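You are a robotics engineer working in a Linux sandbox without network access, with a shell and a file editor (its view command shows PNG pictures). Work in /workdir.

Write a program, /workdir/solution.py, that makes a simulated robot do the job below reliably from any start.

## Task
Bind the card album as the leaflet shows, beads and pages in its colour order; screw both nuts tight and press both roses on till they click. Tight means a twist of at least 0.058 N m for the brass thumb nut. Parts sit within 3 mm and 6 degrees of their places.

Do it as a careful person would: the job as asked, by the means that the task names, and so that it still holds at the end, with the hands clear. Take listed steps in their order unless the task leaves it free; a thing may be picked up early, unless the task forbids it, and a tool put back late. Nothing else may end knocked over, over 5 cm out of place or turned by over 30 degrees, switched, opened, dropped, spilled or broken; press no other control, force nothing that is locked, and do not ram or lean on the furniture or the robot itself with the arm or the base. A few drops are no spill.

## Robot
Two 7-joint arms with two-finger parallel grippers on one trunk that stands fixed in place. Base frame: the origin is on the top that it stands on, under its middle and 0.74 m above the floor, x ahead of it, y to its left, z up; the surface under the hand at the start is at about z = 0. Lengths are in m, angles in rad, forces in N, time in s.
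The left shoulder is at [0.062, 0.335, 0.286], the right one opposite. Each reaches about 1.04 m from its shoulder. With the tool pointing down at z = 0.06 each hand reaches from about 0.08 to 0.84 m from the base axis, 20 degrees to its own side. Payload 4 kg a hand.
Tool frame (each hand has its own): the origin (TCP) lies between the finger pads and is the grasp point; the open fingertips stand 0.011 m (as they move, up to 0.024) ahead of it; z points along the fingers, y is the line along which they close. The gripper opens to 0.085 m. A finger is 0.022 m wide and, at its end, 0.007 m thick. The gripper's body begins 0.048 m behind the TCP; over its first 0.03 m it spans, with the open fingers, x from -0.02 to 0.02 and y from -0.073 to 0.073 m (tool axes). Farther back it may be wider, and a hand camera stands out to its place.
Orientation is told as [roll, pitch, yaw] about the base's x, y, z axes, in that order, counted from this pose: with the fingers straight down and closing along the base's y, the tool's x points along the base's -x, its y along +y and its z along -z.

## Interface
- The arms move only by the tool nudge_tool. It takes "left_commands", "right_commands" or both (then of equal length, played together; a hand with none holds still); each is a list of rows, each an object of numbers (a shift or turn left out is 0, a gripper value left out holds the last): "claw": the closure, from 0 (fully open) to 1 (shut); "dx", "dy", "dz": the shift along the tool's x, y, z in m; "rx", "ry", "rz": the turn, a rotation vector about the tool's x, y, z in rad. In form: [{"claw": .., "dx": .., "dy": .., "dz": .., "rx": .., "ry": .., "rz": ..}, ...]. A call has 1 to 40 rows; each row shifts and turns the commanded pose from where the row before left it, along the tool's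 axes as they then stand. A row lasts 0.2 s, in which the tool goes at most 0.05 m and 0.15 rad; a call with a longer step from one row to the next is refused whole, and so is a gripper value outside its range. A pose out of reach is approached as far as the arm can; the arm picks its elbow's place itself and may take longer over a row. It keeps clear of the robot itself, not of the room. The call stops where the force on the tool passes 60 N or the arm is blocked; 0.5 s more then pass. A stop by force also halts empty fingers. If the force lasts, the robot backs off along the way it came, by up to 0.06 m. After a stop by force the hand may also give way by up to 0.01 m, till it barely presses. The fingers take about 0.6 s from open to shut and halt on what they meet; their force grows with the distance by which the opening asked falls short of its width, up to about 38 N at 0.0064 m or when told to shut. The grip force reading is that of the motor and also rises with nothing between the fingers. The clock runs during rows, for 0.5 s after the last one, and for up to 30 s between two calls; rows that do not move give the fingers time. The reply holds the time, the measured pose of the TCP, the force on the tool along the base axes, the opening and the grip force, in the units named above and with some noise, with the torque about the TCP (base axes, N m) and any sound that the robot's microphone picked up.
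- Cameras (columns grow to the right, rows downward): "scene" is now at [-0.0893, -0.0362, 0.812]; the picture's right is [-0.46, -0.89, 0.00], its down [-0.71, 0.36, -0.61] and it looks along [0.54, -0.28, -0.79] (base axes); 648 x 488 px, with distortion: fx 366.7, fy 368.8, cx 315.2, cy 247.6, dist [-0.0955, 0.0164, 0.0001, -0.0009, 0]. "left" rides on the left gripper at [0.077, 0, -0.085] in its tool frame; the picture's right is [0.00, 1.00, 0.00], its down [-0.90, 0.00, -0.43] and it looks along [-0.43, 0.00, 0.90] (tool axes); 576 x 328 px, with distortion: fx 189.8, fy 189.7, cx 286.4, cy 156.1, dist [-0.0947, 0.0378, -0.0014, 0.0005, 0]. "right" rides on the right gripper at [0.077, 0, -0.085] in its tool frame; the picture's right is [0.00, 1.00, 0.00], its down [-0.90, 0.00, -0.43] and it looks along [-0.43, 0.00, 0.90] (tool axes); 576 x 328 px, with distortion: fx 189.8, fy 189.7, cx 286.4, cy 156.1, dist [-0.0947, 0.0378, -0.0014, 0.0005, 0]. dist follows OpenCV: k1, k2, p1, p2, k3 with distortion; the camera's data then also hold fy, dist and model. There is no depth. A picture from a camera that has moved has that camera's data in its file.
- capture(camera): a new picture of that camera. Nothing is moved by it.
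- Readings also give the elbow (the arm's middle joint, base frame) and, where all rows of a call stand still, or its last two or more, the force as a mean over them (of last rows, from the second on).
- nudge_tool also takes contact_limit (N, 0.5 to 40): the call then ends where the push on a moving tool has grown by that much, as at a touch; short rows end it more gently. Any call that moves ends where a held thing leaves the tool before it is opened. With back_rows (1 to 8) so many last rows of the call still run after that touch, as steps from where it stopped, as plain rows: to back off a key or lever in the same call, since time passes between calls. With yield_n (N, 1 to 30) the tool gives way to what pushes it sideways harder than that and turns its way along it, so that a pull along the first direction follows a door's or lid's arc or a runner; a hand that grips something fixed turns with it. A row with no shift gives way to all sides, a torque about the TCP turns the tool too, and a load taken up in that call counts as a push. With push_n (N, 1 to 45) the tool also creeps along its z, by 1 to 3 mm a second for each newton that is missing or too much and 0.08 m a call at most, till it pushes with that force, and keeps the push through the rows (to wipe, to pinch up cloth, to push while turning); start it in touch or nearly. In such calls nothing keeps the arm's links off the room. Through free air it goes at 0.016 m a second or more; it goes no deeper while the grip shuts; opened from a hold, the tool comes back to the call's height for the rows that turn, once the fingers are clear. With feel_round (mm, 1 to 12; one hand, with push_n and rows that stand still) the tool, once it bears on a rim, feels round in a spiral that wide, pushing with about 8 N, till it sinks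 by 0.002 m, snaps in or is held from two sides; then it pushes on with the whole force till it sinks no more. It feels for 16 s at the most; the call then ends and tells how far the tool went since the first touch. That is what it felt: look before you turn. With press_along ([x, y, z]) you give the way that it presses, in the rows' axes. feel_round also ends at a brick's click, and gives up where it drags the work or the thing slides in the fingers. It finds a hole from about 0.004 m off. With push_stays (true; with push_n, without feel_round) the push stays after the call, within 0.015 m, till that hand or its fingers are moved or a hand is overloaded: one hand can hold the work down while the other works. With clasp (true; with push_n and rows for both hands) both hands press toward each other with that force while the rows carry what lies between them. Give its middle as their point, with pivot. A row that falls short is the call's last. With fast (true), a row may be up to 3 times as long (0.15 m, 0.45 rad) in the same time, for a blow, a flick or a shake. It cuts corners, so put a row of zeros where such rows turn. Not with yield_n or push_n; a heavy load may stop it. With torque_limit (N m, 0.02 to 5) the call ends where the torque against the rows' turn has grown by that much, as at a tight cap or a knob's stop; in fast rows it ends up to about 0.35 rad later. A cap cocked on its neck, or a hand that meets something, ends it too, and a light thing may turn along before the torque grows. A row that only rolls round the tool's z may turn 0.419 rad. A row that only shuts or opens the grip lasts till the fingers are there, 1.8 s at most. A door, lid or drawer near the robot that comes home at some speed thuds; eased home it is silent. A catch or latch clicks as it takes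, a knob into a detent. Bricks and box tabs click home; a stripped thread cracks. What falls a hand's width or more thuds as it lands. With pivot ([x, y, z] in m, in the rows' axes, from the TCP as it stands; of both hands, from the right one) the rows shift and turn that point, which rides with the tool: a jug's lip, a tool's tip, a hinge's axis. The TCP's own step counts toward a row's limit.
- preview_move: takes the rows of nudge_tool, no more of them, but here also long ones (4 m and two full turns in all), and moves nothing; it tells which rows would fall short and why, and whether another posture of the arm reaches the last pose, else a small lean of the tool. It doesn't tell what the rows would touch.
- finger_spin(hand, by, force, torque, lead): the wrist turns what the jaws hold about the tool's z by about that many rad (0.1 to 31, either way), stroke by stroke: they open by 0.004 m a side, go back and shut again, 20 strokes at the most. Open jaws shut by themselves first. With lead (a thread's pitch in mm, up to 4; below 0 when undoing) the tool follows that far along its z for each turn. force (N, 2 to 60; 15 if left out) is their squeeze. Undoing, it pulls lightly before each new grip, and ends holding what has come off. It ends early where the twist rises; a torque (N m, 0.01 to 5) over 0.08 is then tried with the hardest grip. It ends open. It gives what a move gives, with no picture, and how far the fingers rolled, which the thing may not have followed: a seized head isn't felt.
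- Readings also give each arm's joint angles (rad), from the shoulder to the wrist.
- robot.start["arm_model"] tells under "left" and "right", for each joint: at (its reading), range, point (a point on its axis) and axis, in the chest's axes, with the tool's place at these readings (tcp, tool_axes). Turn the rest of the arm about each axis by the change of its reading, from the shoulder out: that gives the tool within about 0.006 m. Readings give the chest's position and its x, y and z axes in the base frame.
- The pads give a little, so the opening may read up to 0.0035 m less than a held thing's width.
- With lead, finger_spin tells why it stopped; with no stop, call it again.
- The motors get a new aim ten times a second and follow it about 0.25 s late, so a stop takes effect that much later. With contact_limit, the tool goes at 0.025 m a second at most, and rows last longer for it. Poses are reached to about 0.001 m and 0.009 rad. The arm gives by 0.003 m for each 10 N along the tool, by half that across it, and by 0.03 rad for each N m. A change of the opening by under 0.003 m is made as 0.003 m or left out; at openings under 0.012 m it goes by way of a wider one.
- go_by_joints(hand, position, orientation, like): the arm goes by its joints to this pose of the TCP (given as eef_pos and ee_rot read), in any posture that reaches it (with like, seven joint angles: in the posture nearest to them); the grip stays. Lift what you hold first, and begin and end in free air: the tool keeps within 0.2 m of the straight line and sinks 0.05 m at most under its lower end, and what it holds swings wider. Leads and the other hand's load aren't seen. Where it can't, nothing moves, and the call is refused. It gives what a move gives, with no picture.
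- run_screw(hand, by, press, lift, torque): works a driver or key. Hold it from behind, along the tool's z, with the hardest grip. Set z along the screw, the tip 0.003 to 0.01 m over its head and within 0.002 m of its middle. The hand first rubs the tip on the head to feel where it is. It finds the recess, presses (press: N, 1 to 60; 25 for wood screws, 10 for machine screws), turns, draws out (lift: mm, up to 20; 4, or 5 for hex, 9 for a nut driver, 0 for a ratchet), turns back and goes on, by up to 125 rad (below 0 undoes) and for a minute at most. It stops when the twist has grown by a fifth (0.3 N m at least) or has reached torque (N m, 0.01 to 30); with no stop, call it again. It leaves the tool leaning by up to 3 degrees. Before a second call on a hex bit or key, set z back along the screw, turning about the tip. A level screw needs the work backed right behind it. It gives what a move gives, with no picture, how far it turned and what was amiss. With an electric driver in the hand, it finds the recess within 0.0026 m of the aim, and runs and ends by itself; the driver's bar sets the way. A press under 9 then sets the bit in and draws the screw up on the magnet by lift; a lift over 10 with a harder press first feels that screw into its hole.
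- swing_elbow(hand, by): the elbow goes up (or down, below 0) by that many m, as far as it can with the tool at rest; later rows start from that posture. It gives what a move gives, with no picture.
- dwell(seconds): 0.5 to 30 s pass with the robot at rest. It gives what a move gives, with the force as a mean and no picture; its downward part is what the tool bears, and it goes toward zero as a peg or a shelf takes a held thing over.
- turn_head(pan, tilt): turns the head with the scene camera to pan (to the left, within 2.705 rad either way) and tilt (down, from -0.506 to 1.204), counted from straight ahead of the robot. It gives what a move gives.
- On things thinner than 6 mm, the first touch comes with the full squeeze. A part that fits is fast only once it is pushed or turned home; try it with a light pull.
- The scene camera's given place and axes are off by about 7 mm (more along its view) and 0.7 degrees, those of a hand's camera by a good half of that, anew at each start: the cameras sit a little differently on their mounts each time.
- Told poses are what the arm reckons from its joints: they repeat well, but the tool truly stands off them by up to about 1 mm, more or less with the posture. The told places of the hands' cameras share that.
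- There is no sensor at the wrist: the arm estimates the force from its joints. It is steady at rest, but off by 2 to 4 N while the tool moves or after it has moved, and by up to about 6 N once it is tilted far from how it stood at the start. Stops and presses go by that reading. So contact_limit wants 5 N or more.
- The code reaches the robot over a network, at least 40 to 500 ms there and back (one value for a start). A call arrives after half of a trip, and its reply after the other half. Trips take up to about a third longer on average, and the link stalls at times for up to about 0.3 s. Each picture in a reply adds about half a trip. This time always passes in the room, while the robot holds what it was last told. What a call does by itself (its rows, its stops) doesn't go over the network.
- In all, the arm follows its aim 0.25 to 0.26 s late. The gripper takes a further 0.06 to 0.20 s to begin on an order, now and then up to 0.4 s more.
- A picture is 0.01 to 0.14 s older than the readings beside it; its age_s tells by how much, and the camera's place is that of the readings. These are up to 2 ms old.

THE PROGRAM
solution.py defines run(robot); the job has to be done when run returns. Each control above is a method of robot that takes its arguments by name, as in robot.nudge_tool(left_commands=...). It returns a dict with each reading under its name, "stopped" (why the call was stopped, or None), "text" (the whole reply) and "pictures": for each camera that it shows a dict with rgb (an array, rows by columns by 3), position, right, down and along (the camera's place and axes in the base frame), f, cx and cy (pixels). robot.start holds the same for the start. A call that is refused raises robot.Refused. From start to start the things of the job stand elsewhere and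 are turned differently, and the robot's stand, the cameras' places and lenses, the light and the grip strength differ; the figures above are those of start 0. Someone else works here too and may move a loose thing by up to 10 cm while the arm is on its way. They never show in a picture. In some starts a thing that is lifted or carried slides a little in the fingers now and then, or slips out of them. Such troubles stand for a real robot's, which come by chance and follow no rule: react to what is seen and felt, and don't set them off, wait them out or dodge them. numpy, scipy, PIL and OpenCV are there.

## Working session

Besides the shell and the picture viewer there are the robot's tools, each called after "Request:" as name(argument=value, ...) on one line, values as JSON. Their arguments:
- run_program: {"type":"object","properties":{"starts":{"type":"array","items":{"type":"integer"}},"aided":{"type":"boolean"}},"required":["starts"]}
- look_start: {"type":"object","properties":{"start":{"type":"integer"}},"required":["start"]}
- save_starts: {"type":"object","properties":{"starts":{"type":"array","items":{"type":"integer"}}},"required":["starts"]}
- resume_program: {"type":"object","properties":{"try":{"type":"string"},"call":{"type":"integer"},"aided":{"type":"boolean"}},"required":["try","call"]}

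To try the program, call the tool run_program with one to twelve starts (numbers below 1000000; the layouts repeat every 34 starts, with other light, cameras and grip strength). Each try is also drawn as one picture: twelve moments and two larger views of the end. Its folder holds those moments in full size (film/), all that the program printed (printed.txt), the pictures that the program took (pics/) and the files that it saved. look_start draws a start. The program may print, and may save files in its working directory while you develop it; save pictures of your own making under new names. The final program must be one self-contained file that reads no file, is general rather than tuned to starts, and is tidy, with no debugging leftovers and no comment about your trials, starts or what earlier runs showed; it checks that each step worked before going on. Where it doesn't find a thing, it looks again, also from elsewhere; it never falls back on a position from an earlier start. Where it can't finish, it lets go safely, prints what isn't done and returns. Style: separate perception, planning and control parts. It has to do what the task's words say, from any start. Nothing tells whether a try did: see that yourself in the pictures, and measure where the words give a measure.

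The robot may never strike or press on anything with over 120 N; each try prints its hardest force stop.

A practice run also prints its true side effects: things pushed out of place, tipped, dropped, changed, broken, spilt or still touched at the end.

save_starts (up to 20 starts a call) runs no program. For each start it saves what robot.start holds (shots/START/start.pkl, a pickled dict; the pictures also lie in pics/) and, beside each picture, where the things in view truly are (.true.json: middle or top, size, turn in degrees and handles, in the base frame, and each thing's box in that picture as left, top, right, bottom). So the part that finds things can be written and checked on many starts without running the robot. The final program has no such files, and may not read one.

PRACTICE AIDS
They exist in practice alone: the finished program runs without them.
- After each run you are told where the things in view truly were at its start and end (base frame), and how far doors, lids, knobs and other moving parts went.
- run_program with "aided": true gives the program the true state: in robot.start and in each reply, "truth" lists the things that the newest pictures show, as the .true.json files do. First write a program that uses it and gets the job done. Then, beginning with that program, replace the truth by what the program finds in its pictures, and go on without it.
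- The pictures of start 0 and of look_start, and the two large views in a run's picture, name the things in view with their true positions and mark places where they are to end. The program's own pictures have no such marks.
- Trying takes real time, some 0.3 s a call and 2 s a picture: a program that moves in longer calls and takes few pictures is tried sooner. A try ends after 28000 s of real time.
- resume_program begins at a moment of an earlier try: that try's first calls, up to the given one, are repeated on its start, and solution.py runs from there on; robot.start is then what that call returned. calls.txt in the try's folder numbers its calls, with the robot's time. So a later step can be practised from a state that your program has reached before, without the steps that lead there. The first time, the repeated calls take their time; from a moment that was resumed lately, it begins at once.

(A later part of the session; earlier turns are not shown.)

View /workdir/v/s0.png

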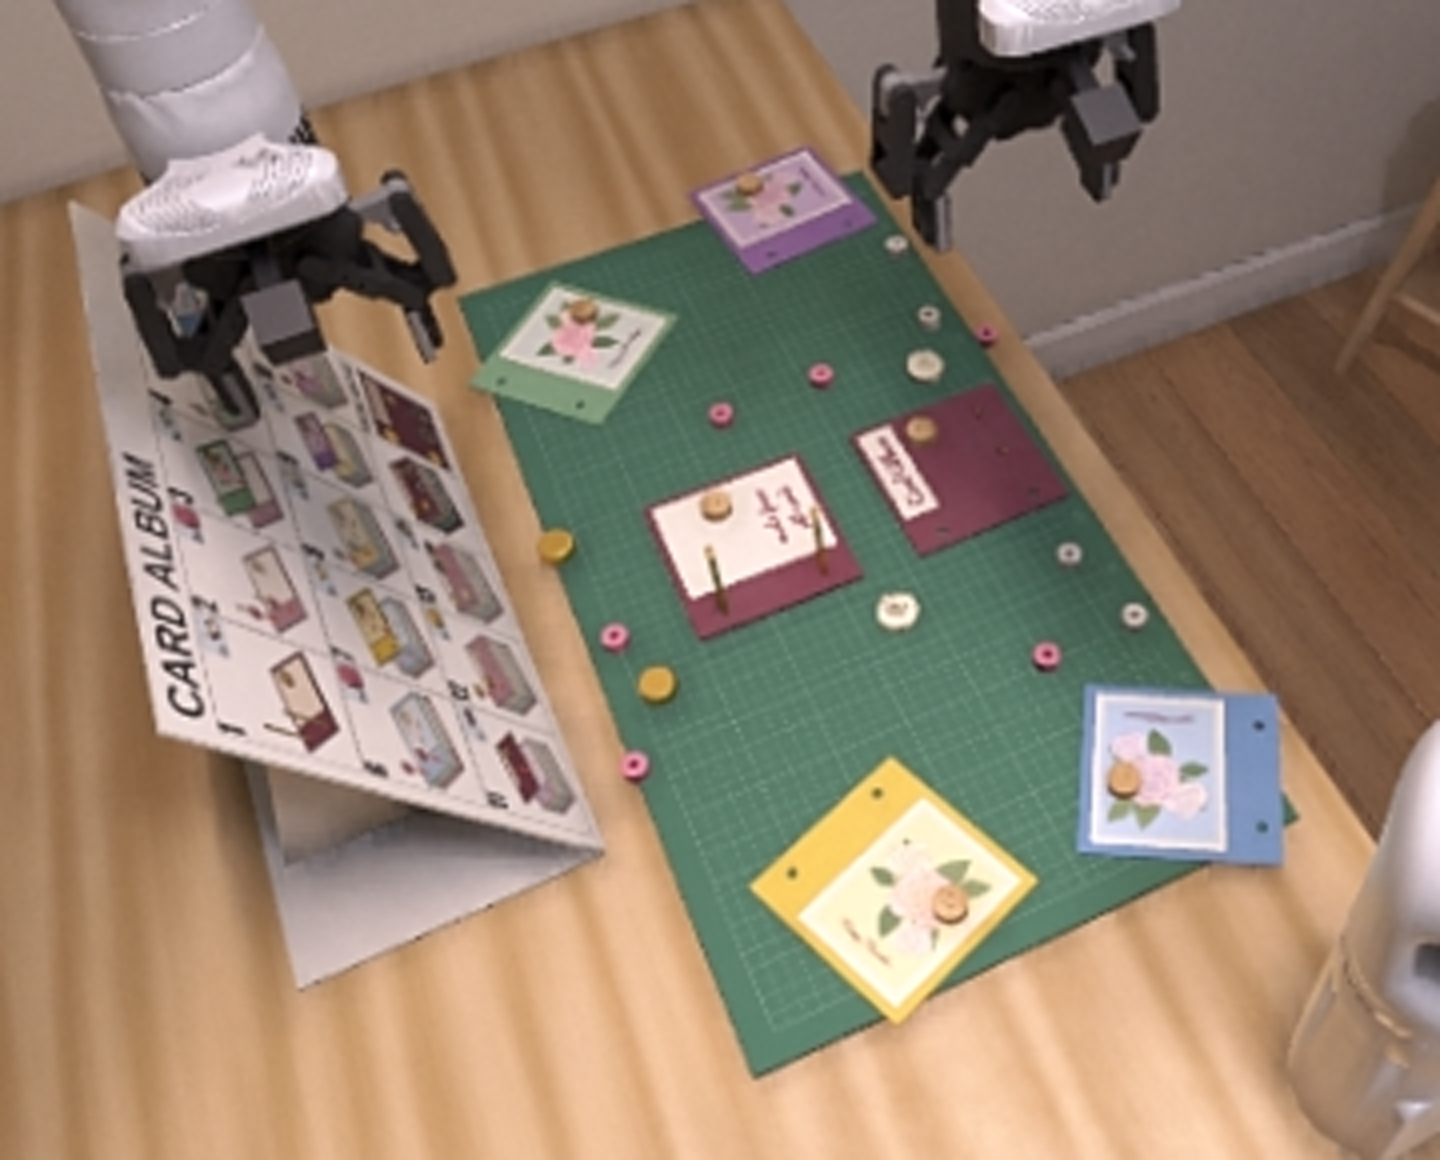

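View /workdir/v/l0.png

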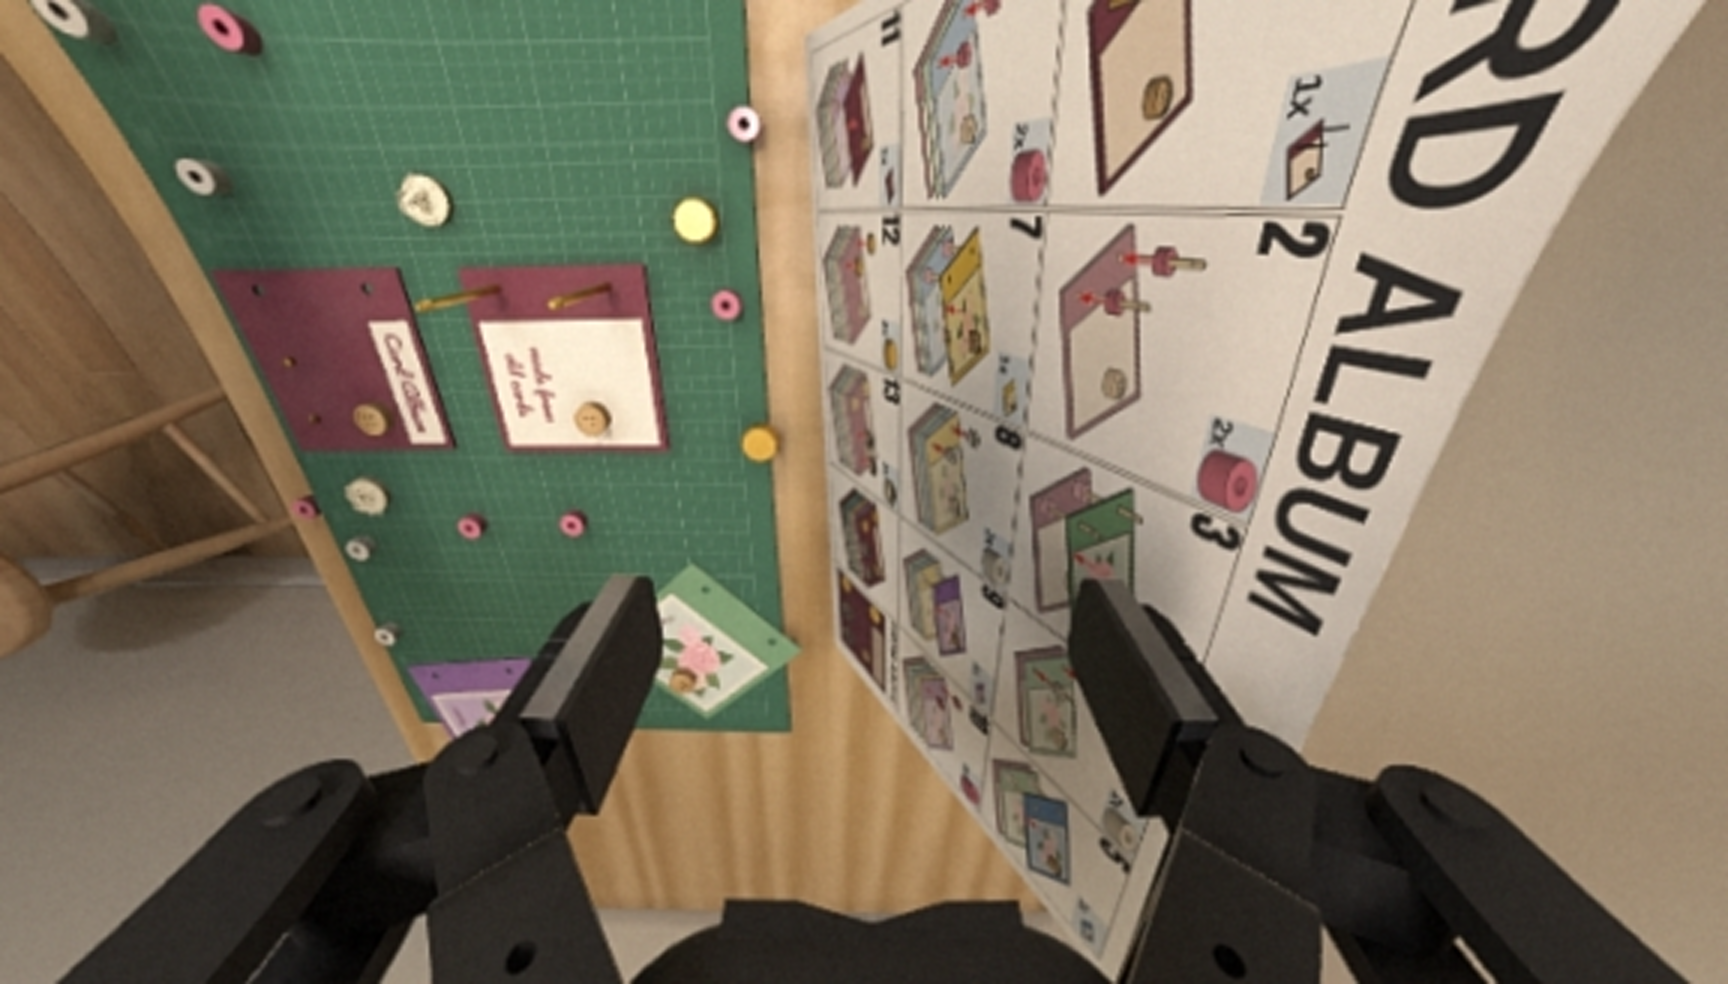

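Request:
save_starts(starts=[20,21,22,23,24,25,26,27,28,29,30,31,32,33,34,35,36,68,69,70])

```text
shots/20: start.pkl, pics/000_scene.true.json, pics/000_right.true.json, pics/000_left.true.json
shots/21: start.pkl, pics/000_scene.true.json, pics/000_right.true.json, pics/000_left.true.json
shots/22: start.pkl, pics/000_scene.true.json, pics/000_right.true.json, pics/000_left.true.json
shots/23: start.pkl, pics/000_scene.true.json, pics/000_right.true.json, pics/000_left.true.json
shots/24: start.pkl, pics/000_scene.true.json, pics/000_right.true.json, pics/000_left.true.json
shots/25: start.pkl, pics/000_scene.true.json, pics/000_right.true.json, pics/000_left.true.json
shots/26: start.pkl, pics/000_scene.true.json, pics/000_right.true.json, pics/000_left.true.json
shots/27: start.pkl, pics/000_scene.true.json, pics/000_right.true.json, pics/000_left.true.json
shots/28: start.pkl, pics/000_scene.true.json, pics/000_right.true.json, pics/000_left.true.json
shots/29: start.pkl, pics/000_scene.true.json, pics/000_right.true.json, pics/000_left.true.json
shots/30: start.pkl, pics/000_scene.true.json, pics/000_right.true.json, pics/000_left.true.json
shots/31: start.pkl, pics/000_scene.true.json, pics/000_right.true.json, pics/000_left.true.json
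shots/32: start.pkl, pics/000_scene.true.json, pics/000_right.true.json, pics/000_left.true.json
shots/33: start.pkl, pics/000_scene.true.json, pics/000_right.true.json, pics/000_left.true.json
shots/34: start.pkl, pics/000_scene.true.json, pics/000_right.true.json, pics/000_left.true.json
shots/35: start.pkl, pics/000_scene.true.json, pics/000_right.true.json, pics/000_left.true.json
shots/36: start.pkl, pics/000_scene.true.json, pics/000_right.true.json, pics/000_left.true.json
shots/68: start.pkl, pics/000_scene.true.json, pics/000_right.true.json, pics/000_left.true.json
shots/69: start.pkl, pics/000_scene.true.json, pics/000_right.true.json, pics/000_left.true.json
shots/70: start.pkl, pics/000_scene.true.json, pics/000_right.true.json, pics/000_left.true.json
```

```bash
cd /workdir; cat > geo.py <<'E'
import numpy as np, cv2, pickle, json
def project(cam,P):
    P=np.asarray(P,float); d=P-np.asarray(cam['position'])
    z=d@np.asarray(cam['along']); x=d@np.asarray(cam['right'])/z; y=d@np.asarray(cam['down'])/z
    k1,k2,p1,p2,k3=cam['dist']; r2=x*x+y*y; s=1+k1*r2+k2*r2*r2+k3*r2**3
    xd=x*s+2*p1*x*y+p2*(r2+2*x*x); yd=y*s+p1*(r2+2*y*y)+2*p2*x*y
    return np.stack([cam['cx']+cam['f']*xd,cam['cy']+cam['fy']*yd],-1)
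def ortho(cam,o,u,v,w,h,res,rgb=None,interp=cv2.INTER_CUBIC):
    a,b=np.meshgrid((np.arange(w)+.5)*res,(np.arange(h)+.5)*res)
    P=np.asarray(o)+a[...,None]*np.asarray(u)+b[...,None]*np.asarray(v)
    uv=project(cam,P).astype(np.float32)
    return cv2.remap(cam['rgb'] if rgb is None else rgb,uv[...,0],uv[...,1],interp)
def start(s): return pickle.load(open(f'/workdir/shots/{s}/start.pkl','rb'))
def load(p):
    c=json.load(open(p.replace('.png','.json'))); c['rgb']=cv2.imread(p)[...,::-1].copy()
    for k in ('position','right','down','along','dist'): c[k]=np.array(c[k])
    return c
def save(p,rgb): cv2.imwrite(p,np.ascontiguousarray(rgb[...,::-1]))
E
python3 - <<'E'
from geo import *
ims=[]
for s in range(12):
    c=start(s)['pictures']['scene']
    im=ortho(c,[0.1,0.35,0.006],[1,0,0],[0,-1,0],600,540,0.0015)
    cv2.putText(im,str(s),(5,25),0,1,(255,0,0),2)
    ims.append(im)
save('v/a.png',np.vstack([np.hstack(ims[i:i+3]) for i in range(0,12,3)]))
E
```

```text
(no output)
```

View /workdir/v/a.png

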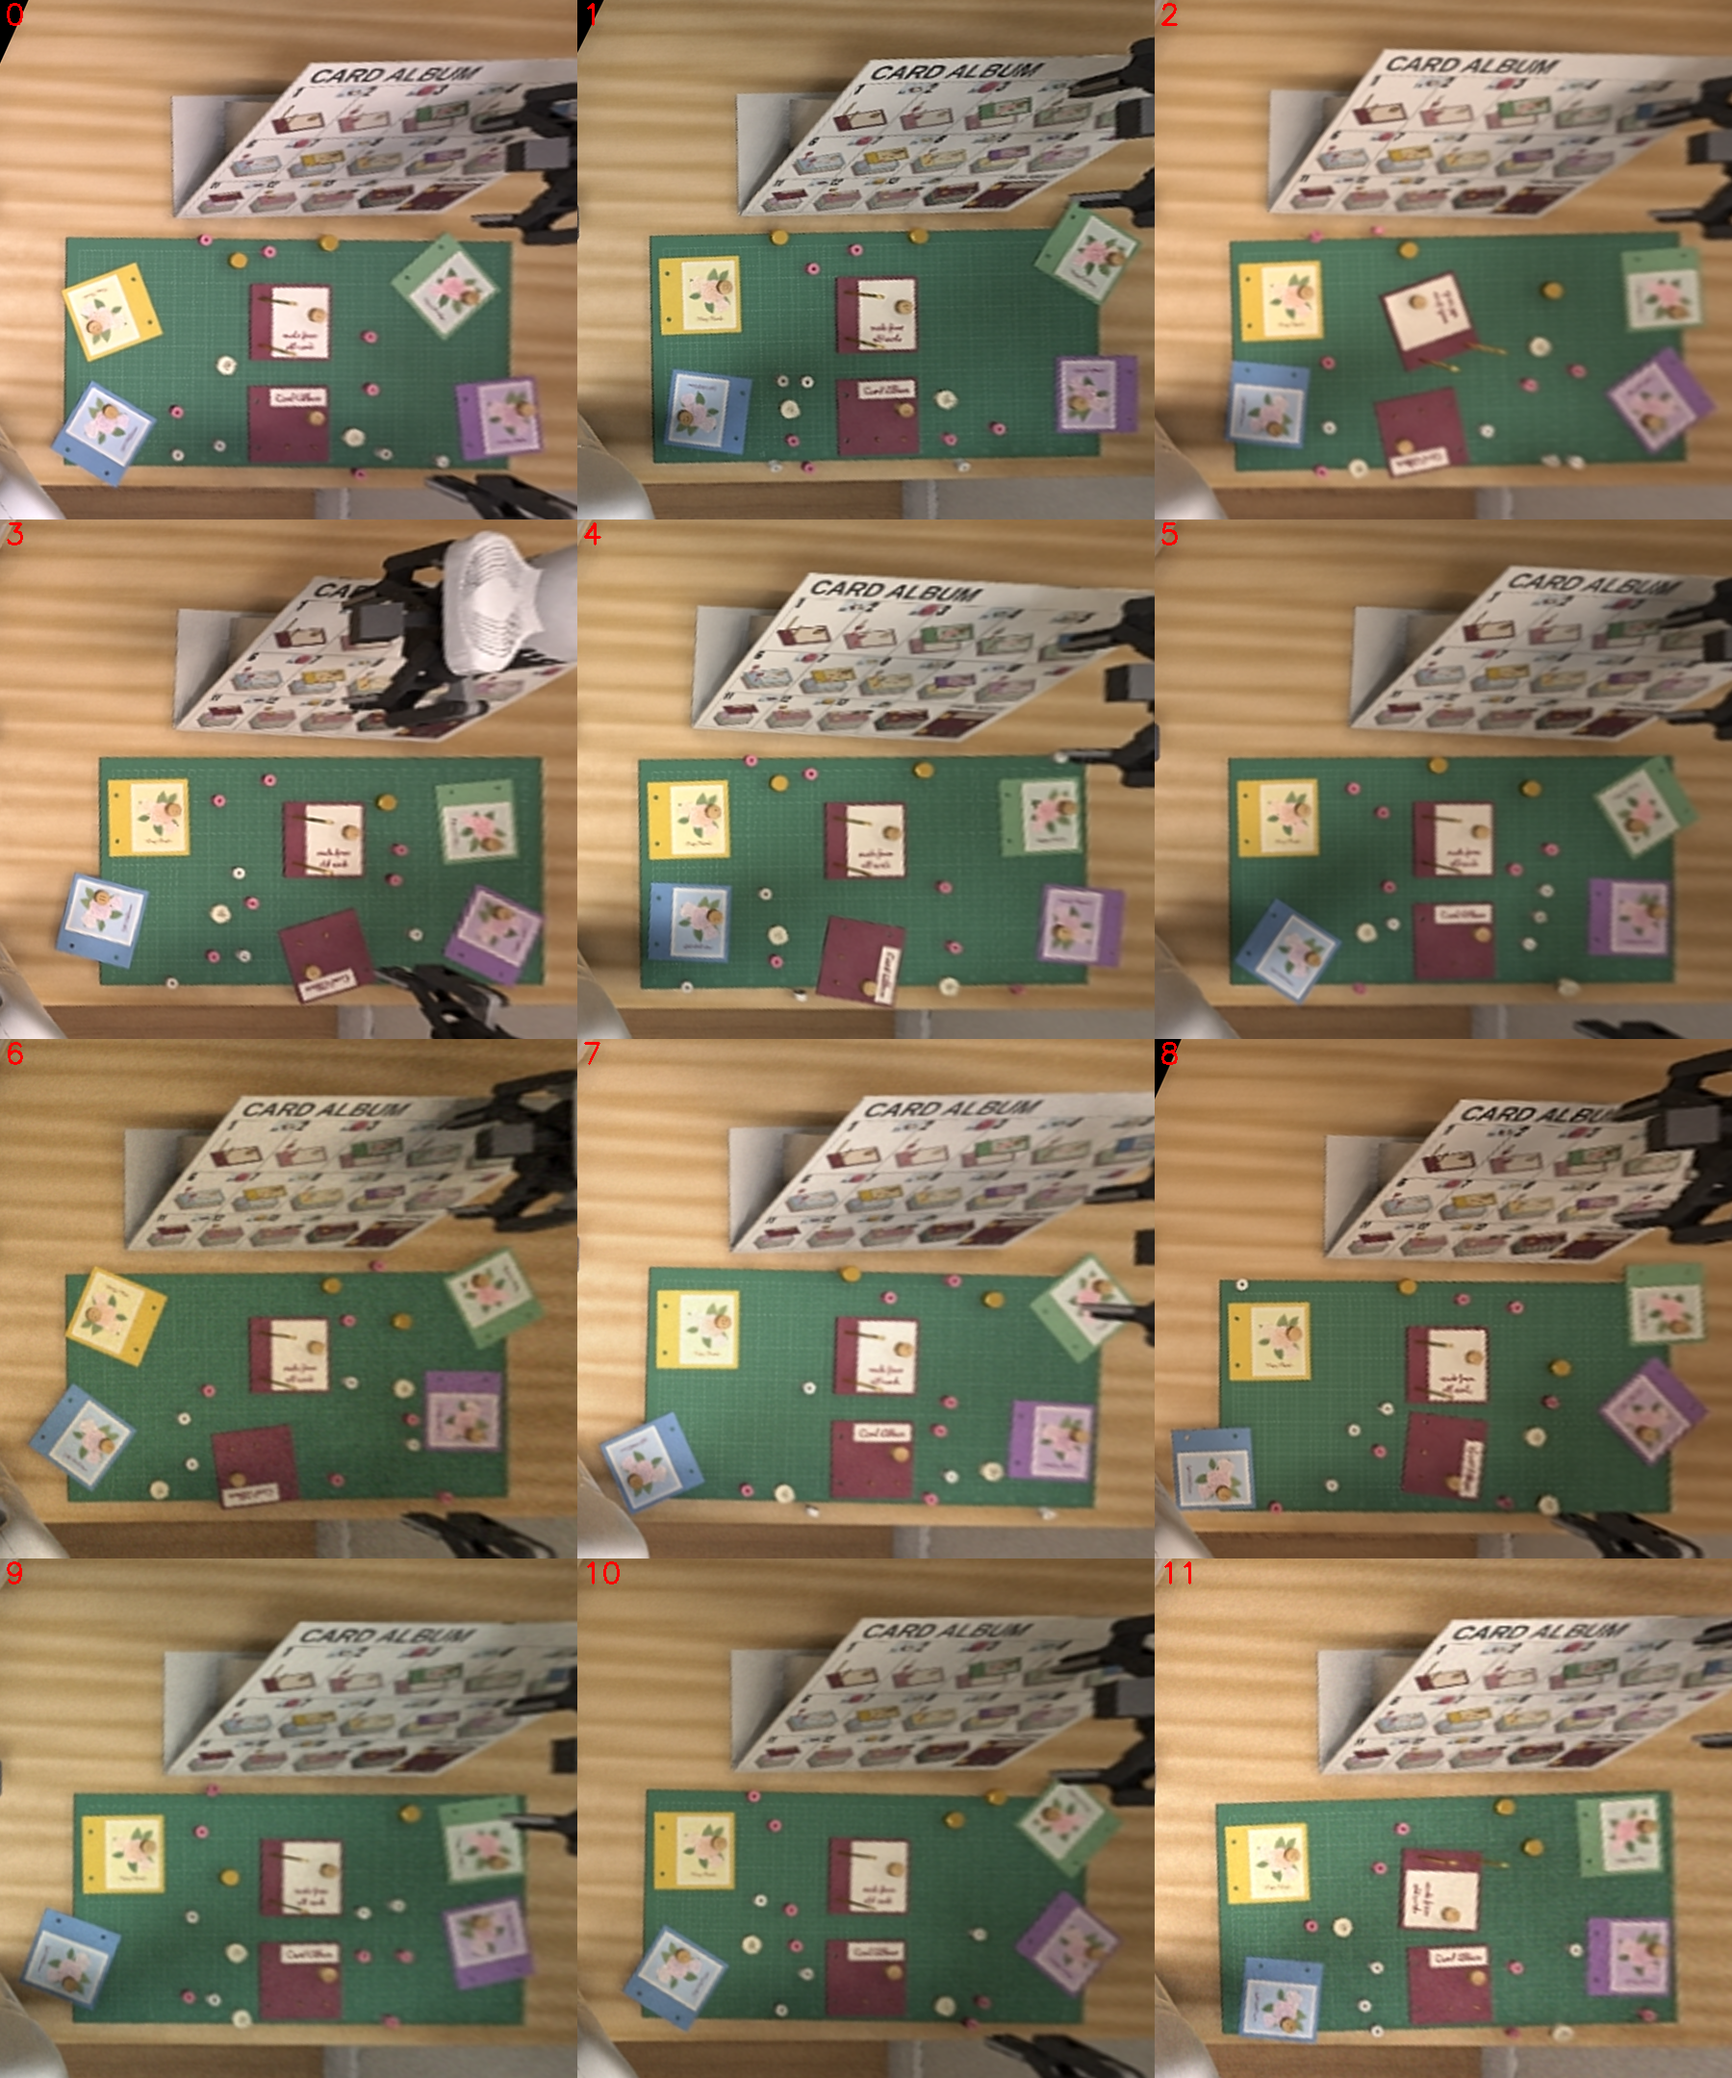

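```bash
cd /workdir; python3 - <<'E'
from geo import *
L=list(range(12,37))+[68,69,70]
ims=[]
for s in L:
    c=start(s)['pictures']['scene']
    im=ortho(c,[0.1,0.28,0.006],[1,0,0],[0,-1,0],500,400,0.0018)
    cv2.putText(im,str(s),(5,25),0,1,(255,0,0),2)
    ims.append(im)
save('v/a.png',np.vstack([np.hstack(ims[i:i+4]) for i in range(0,16,4)]))
save('v/b.png',np.vstack([np.hstack(ims[i:i+4]) for i in range(16,28,4)]))
E
python3 - <<'E'
import json,glob
for s in list(range(20,37))+[68,69,70]:
    th={}
    for c in ('scene','left','right'):
        for t in json.load(open(f'/workdir/shots/{s}/pics/000_{c}.true.json'))['things']:
            th[(t['name'],tuple(t['centre']))]=t
    print(s,len(th),[(th[k]['name'][6:10],k[1][:2],th[k]['yaw'],th[k]['tilt']) for k in sorted(th) if 'cover' in k[0] or ('page' in k[0] and (th[k]['tilt'] or k[1][0]>0.89))])
    print('   beads',[ (k[1],th[k]['tilt'])  for k in sorted(th) if 'bead' in k[0] and (th[k]['tilt'] or k[1][2]<0.01)])
E
```

```text
20 16 [('back', (0.56, -0.15), 0.0, 0), ('fron', (0.56, -0.31), 1.0, 0), ('page', (0.903, -0.263), -175.0, 0)]
   beads [((0.356, -0.39, 0.008), 90)]
21 16 [('back', (0.56, -0.15), 0.0, 0), ('fron', (0.542, -0.332), -7.0, 0), ('page', (0.204, -0.295), 71.0, 4), ('page', (0.896, -0.253), -104.0, 0)]
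   beads []
22 16 [('back', (0.525, -0.146), 66.0, 0), ('fron', (0.51, -0.334), 90.0, 0), ('page', (0.205, -0.281), 14.0, 4)]
   beads []
23 16 [('back', (0.56, -0.15), 0.0, 0), ('fron', (0.56, -0.31), 1.0, 0)]
   beads []
24 16 [('back', (0.56, -0.15), 0.0, 0), ('fron', (0.56, -0.31), 1.0, 0), ('page', (0.198, -0.322), 9.0, 4)]
   beads []
25 16 [('back', (0.566, -0.149), -1.0, 0), ('fron', (0.565, -0.309), 0.0, 0), ('page', (0.897, -0.08), -30.0, 0)]
   beads [((0.267, -0.004, 0.008), 90), ((0.317, -0.008, 0.008), 26)]
26 16 [('back', (0.557, -0.148), 2.0, 0), ('fron', (0.562, -0.308), 3.0, 0), ('page', (0.891, -0.075), -152.0, 0), ('page', (0.901, -0.275), -61.0, 0)]
   beads []
27 16 [('back', (0.572, -0.155), 0.0, 0), ('fron', (0.572, -0.315), 1.0, 0), ('page', (0.893, -0.11), 31.0, 0)]
   beads []
28 16 [('back', (0.532, -0.149), -76.0, 0), ('fron', (0.577, -0.32), 15.0, 0)]
   beads []
29 16 [('back', (0.581, -0.153), -90.0, 0), ('fron', (0.56, -0.31), 1.0, 0), ('page', (0.207, -0.284), 41.0, 4)]
   beads []
30 16 [('back', (0.56, -0.15), 0.0, 0), ('fron', (0.583, -0.319), 162.0, 0), ('page', (0.904, -0.278), 70.0, 0)]
   beads [((0.376, -0.385, 0.009), 45)]
31 16 [('back', (0.485, -0.165), 89.0, 0), ('fron', (0.472, -0.313), 2.0, 0)]
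   beads [((0.431, -0.011, 0.008), 90)]
32 16 [('back', (0.56, -0.15), 0.0, 0), ('fron', (0.56, -0.31), 1.0, 0), ('page', (0.904, -0.298), 96.0, 0)]
   beads []
33 16 [('back', (0.562, -0.151), -1.0, 0), ('fron', (0.559, -0.311), 0.0, 0), ('page', (0.909, -0.107), -166.0, 0)]
   beads [((0.688, -0.019, 0.009), 35)]
34 16 [('back', (0.56, -0.15), 0.0, 0), ('fron', (0.56, -0.31), 1.0, 0)]
   beads [((0.673, -0.388, 0.005), 0)]
35 16 [('back', (0.56, -0.15), 0.0, 0), ('fron', (0.56, -0.31), 1.0, 0), ('page', (0.902, -0.281), 179.0, 0)]
   beads [((0.398, -0.385, 0.009), 34), ((0.452, -0.39, 0.005), 0), ((0.69, -0.388, 0.008), 24)]
36 16 [('back', (0.524, -0.153), 109.0, 0), ('fron', (0.511, -0.327), -168.0, 0)]
   beads [((0.349, -0.021, 0.009), 37), ((0.446, -0.012, 0.008), 90)]
68 16 [('back', (0.56, -0.15), 0.0, 0), ('fron', (0.56, -0.31), 1.0, 0)]
   beads [((0.673, -0.388, 0.005), 0)]
69 16 [('back', (0.56, -0.15), 0.0, 0), ('fron', (0.56, -0.31), 1.0, 0), ('page', (0.902, -0.281), 179.0, 0)]
   beads [((0.397, -0.385, 0.009), 34), ((0.452, -0.39, 0.005), 0), ((0.69, -0.388, 0.008), 24)]
70 16 [('back', (0.524, -0.153), 109.0, 0), ('fron', (0.511, -0.327), -168.0, 0)]
   beads [((0.349, -0.021, 0.009), 37), ((0.446, -0.012, 0.008), 90)]
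```

View /workdir/v/a.png

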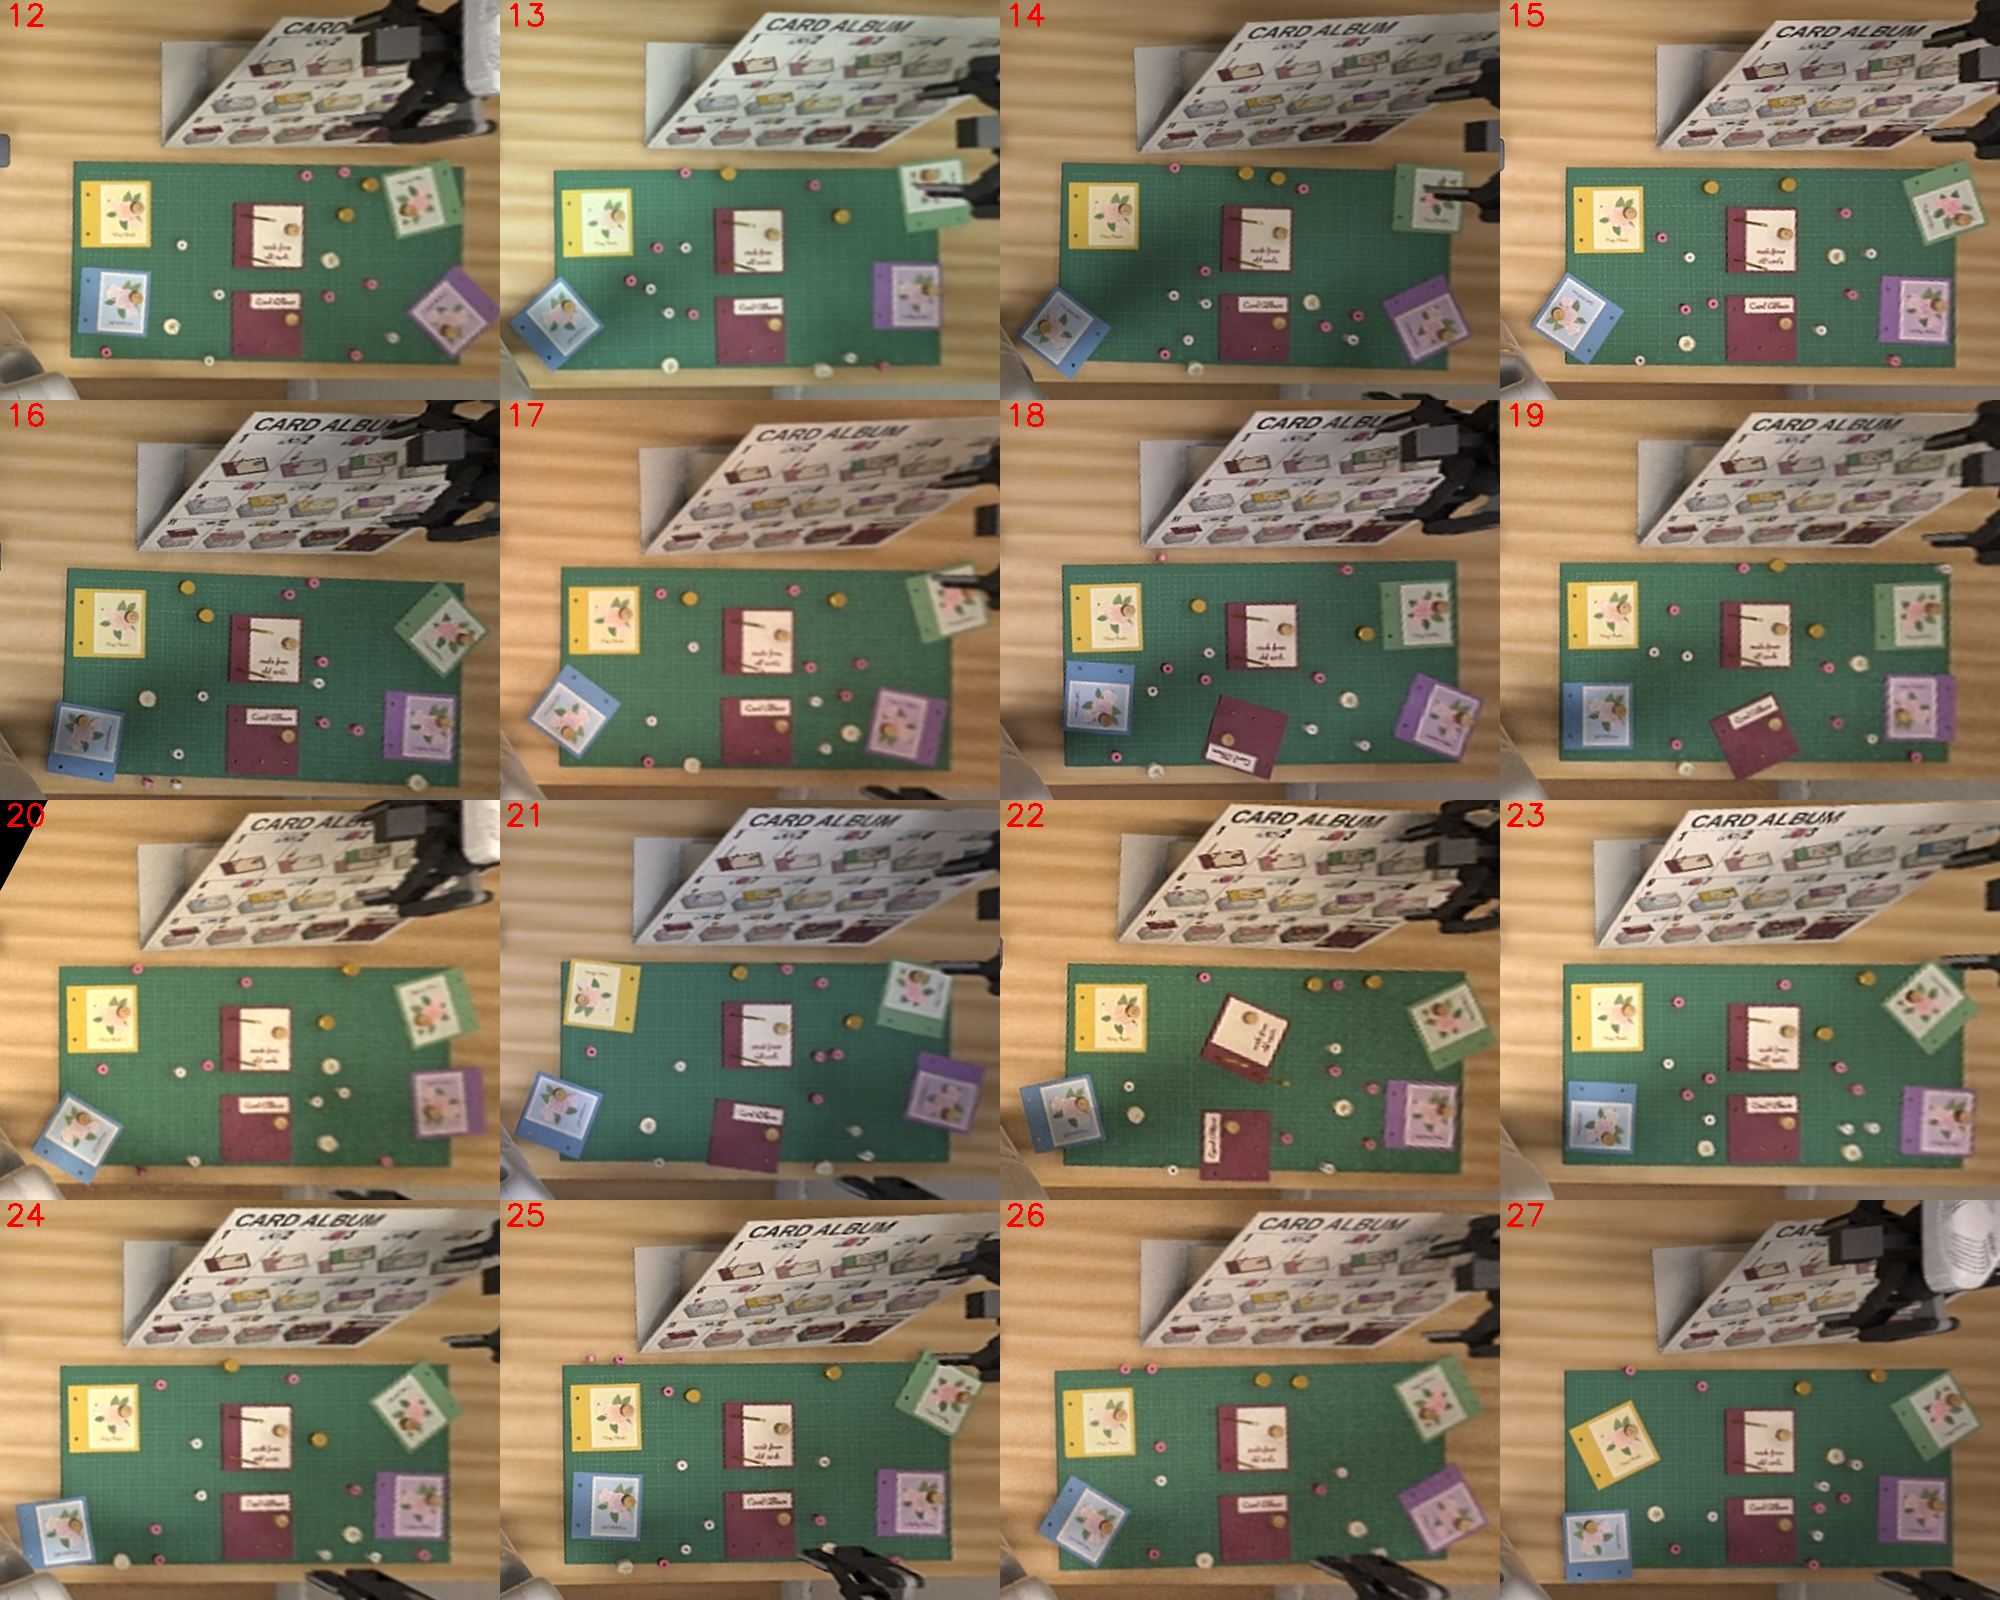

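View /workdir/v/b.png

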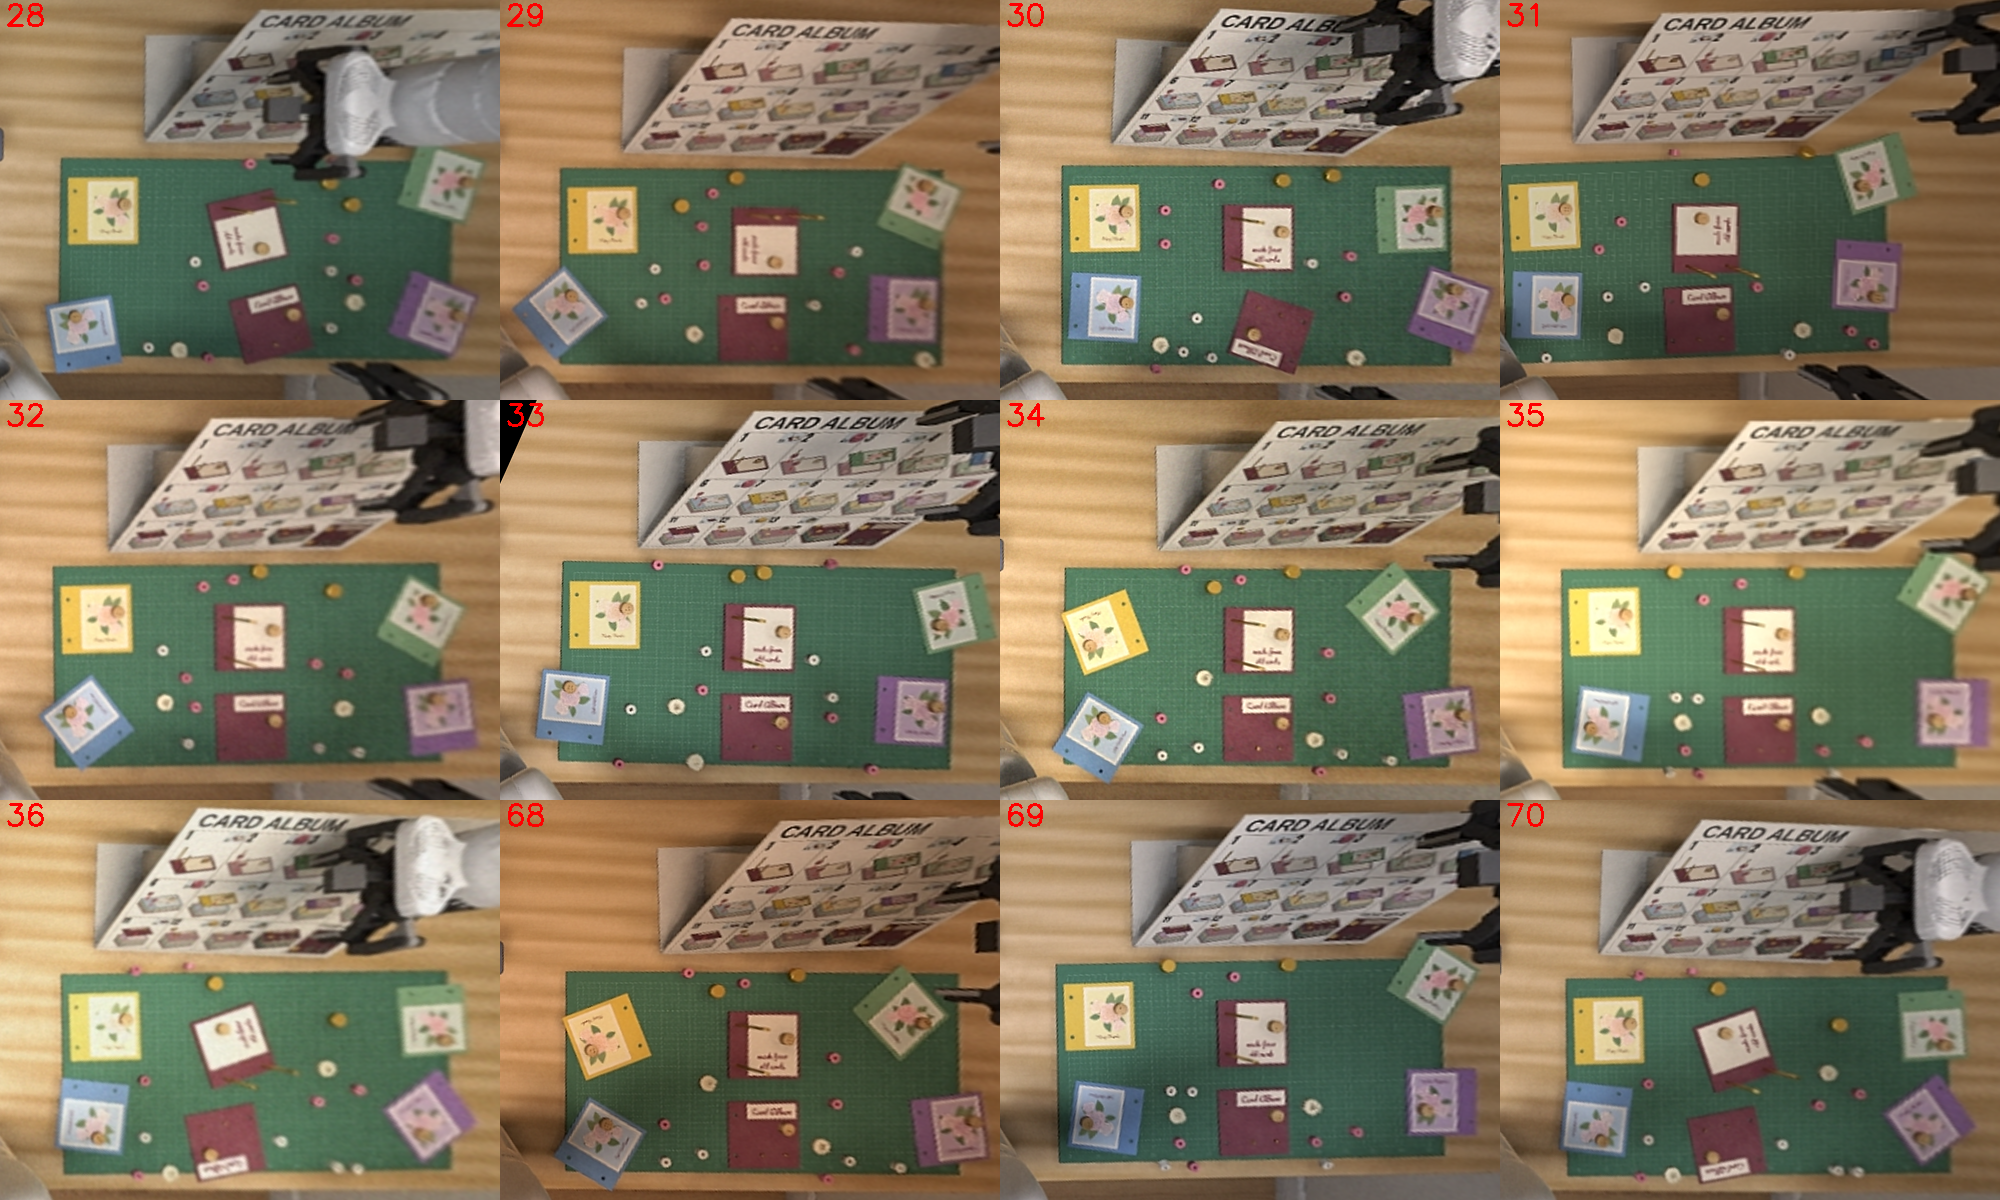

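```bash
cd /workdir; cat > lib0.py <<'E'
import numpy as np, cv2, time, pickle
from scipy.spatial.transform import Rotation as Rot
R0=np.diag([-1.,1,-1])
def rot(rpy): return Rot.from_euler('xyz',rpy).as_matrix()@R0
def rpy(R): return Rot.from_matrix(R@R0).as_euler('xyz')
class H:
    def __init__(s,robot): s.r=robot; s.last=robot.start; s.log=[]
    def pose(s,h='right'): return np.array(s.last[h+'_eef_pos']),rot(s.last[h+'_ee_rot'])
    def call(s,name,**k):
        t=time.time(); r=getattr(s.r,name)(**k)
        if 'right_eef_pos' in r: s.last=r
        s.rep=r
        print(name,'t',r.get('t'),r.get('stopped'),r.get('right_eef_pos'),r.get('right_ee_rot'),r.get('right_wrist_force'),r.get('right_gripper_width'),r.get('right_joint angles'),list(r.get('pictures',{})),round(time.time()-t,2))
        return r
    def move(s,p,R,h='right',claw=None,step=0.04,**k):
        p0,Ra=s.pose(h); p=np.array(p,float)
        rv=Rot.from_matrix(Ra.T@R).as_rotvec()
        n=int(max(1,np.ceil(np.linalg.norm(p-p0)/step),np.ceil(np.linalg.norm(rv)/0.14)))
        rows=[];Rc=Ra
        for i in range(n):
            d=Rc.T@(p-p0)/n
            row=dict(dx=d[0],dy=d[1],dz=d[2],rx=rv[0]/n,ry=rv[1]/n,rz=rv[2]/n)
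            row={a:float(b) for a,b in row.items()}
            if claw is not None: row['claw']=claw
            rows.append(row); Rc=Rc@Rot.from_rotvec(rv/n).as_matrix()
        return s.call('nudge_tool',**{h+'_commands':rows},**k)
    def cap(s,c='right'):
        r=s.call('capture',camera=c); p=r['pictures'][c]; s.log.append((dict(p),{k:v for k,v in s.last.items() if k not in('pictures',)})); return p
    def dump(s): pickle.dump(s.log,open('log.pkl','wb'))
E
cat lib0.py > solution.py; cat >> solution.py <<'E'
def run(robot):
    h=H(robot)
    p,R=h.pose('left')
    h.move([p[0],p[1],0.42],R,'left')
    h.move([0.45,0.40,0.42],R,'left')
    print(h.rep['text'])
    h.cap('scene'); print(h.rep['text'])
    # leaflet
    for x in (0.47,0.58,0.69):
        h.move([x,-0.07,0.17],rot([0,-0.6,np.pi/2])); h.cap()
    h.move([0.56,-0.15,0.2],rot([0,0,0])); h.cap()
    h.move([0.56,-0.15,0.11],rot([0,0,0])); h.cap()
    h.move([0.60,-0.15,0.05],rot([0,0,0])); h.cap()
    h.move([0.60,-0.15,0.12],rot([0,0,0]))
    h.move([0.60,-0.31,0.12],rot([0,0,0])); h.cap()
    h.move([0.60,-0.31,0.04],rot([0,0,0])); h.cap()
    h.move([0.68,-0.33,0.04],rot([0,0,0])); h.cap()
    h.move([0.68,-0.33,0.12],rot([0,0,0]))
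    h.move([0.5,-0.23,0.12],rot([0,0,0]))
    h.move([0.47,-0.23,0.04],rot([0,0,0])); h.cap()
    h.move([0.47,-0.07,0.04],rot([0,0,0])); h.cap()
    h.move([0.47,-0.1,0.15],rot([0,0,0]),claw=0.8); h.cap()
    h.dump()
E
```

```text
(no output)
```

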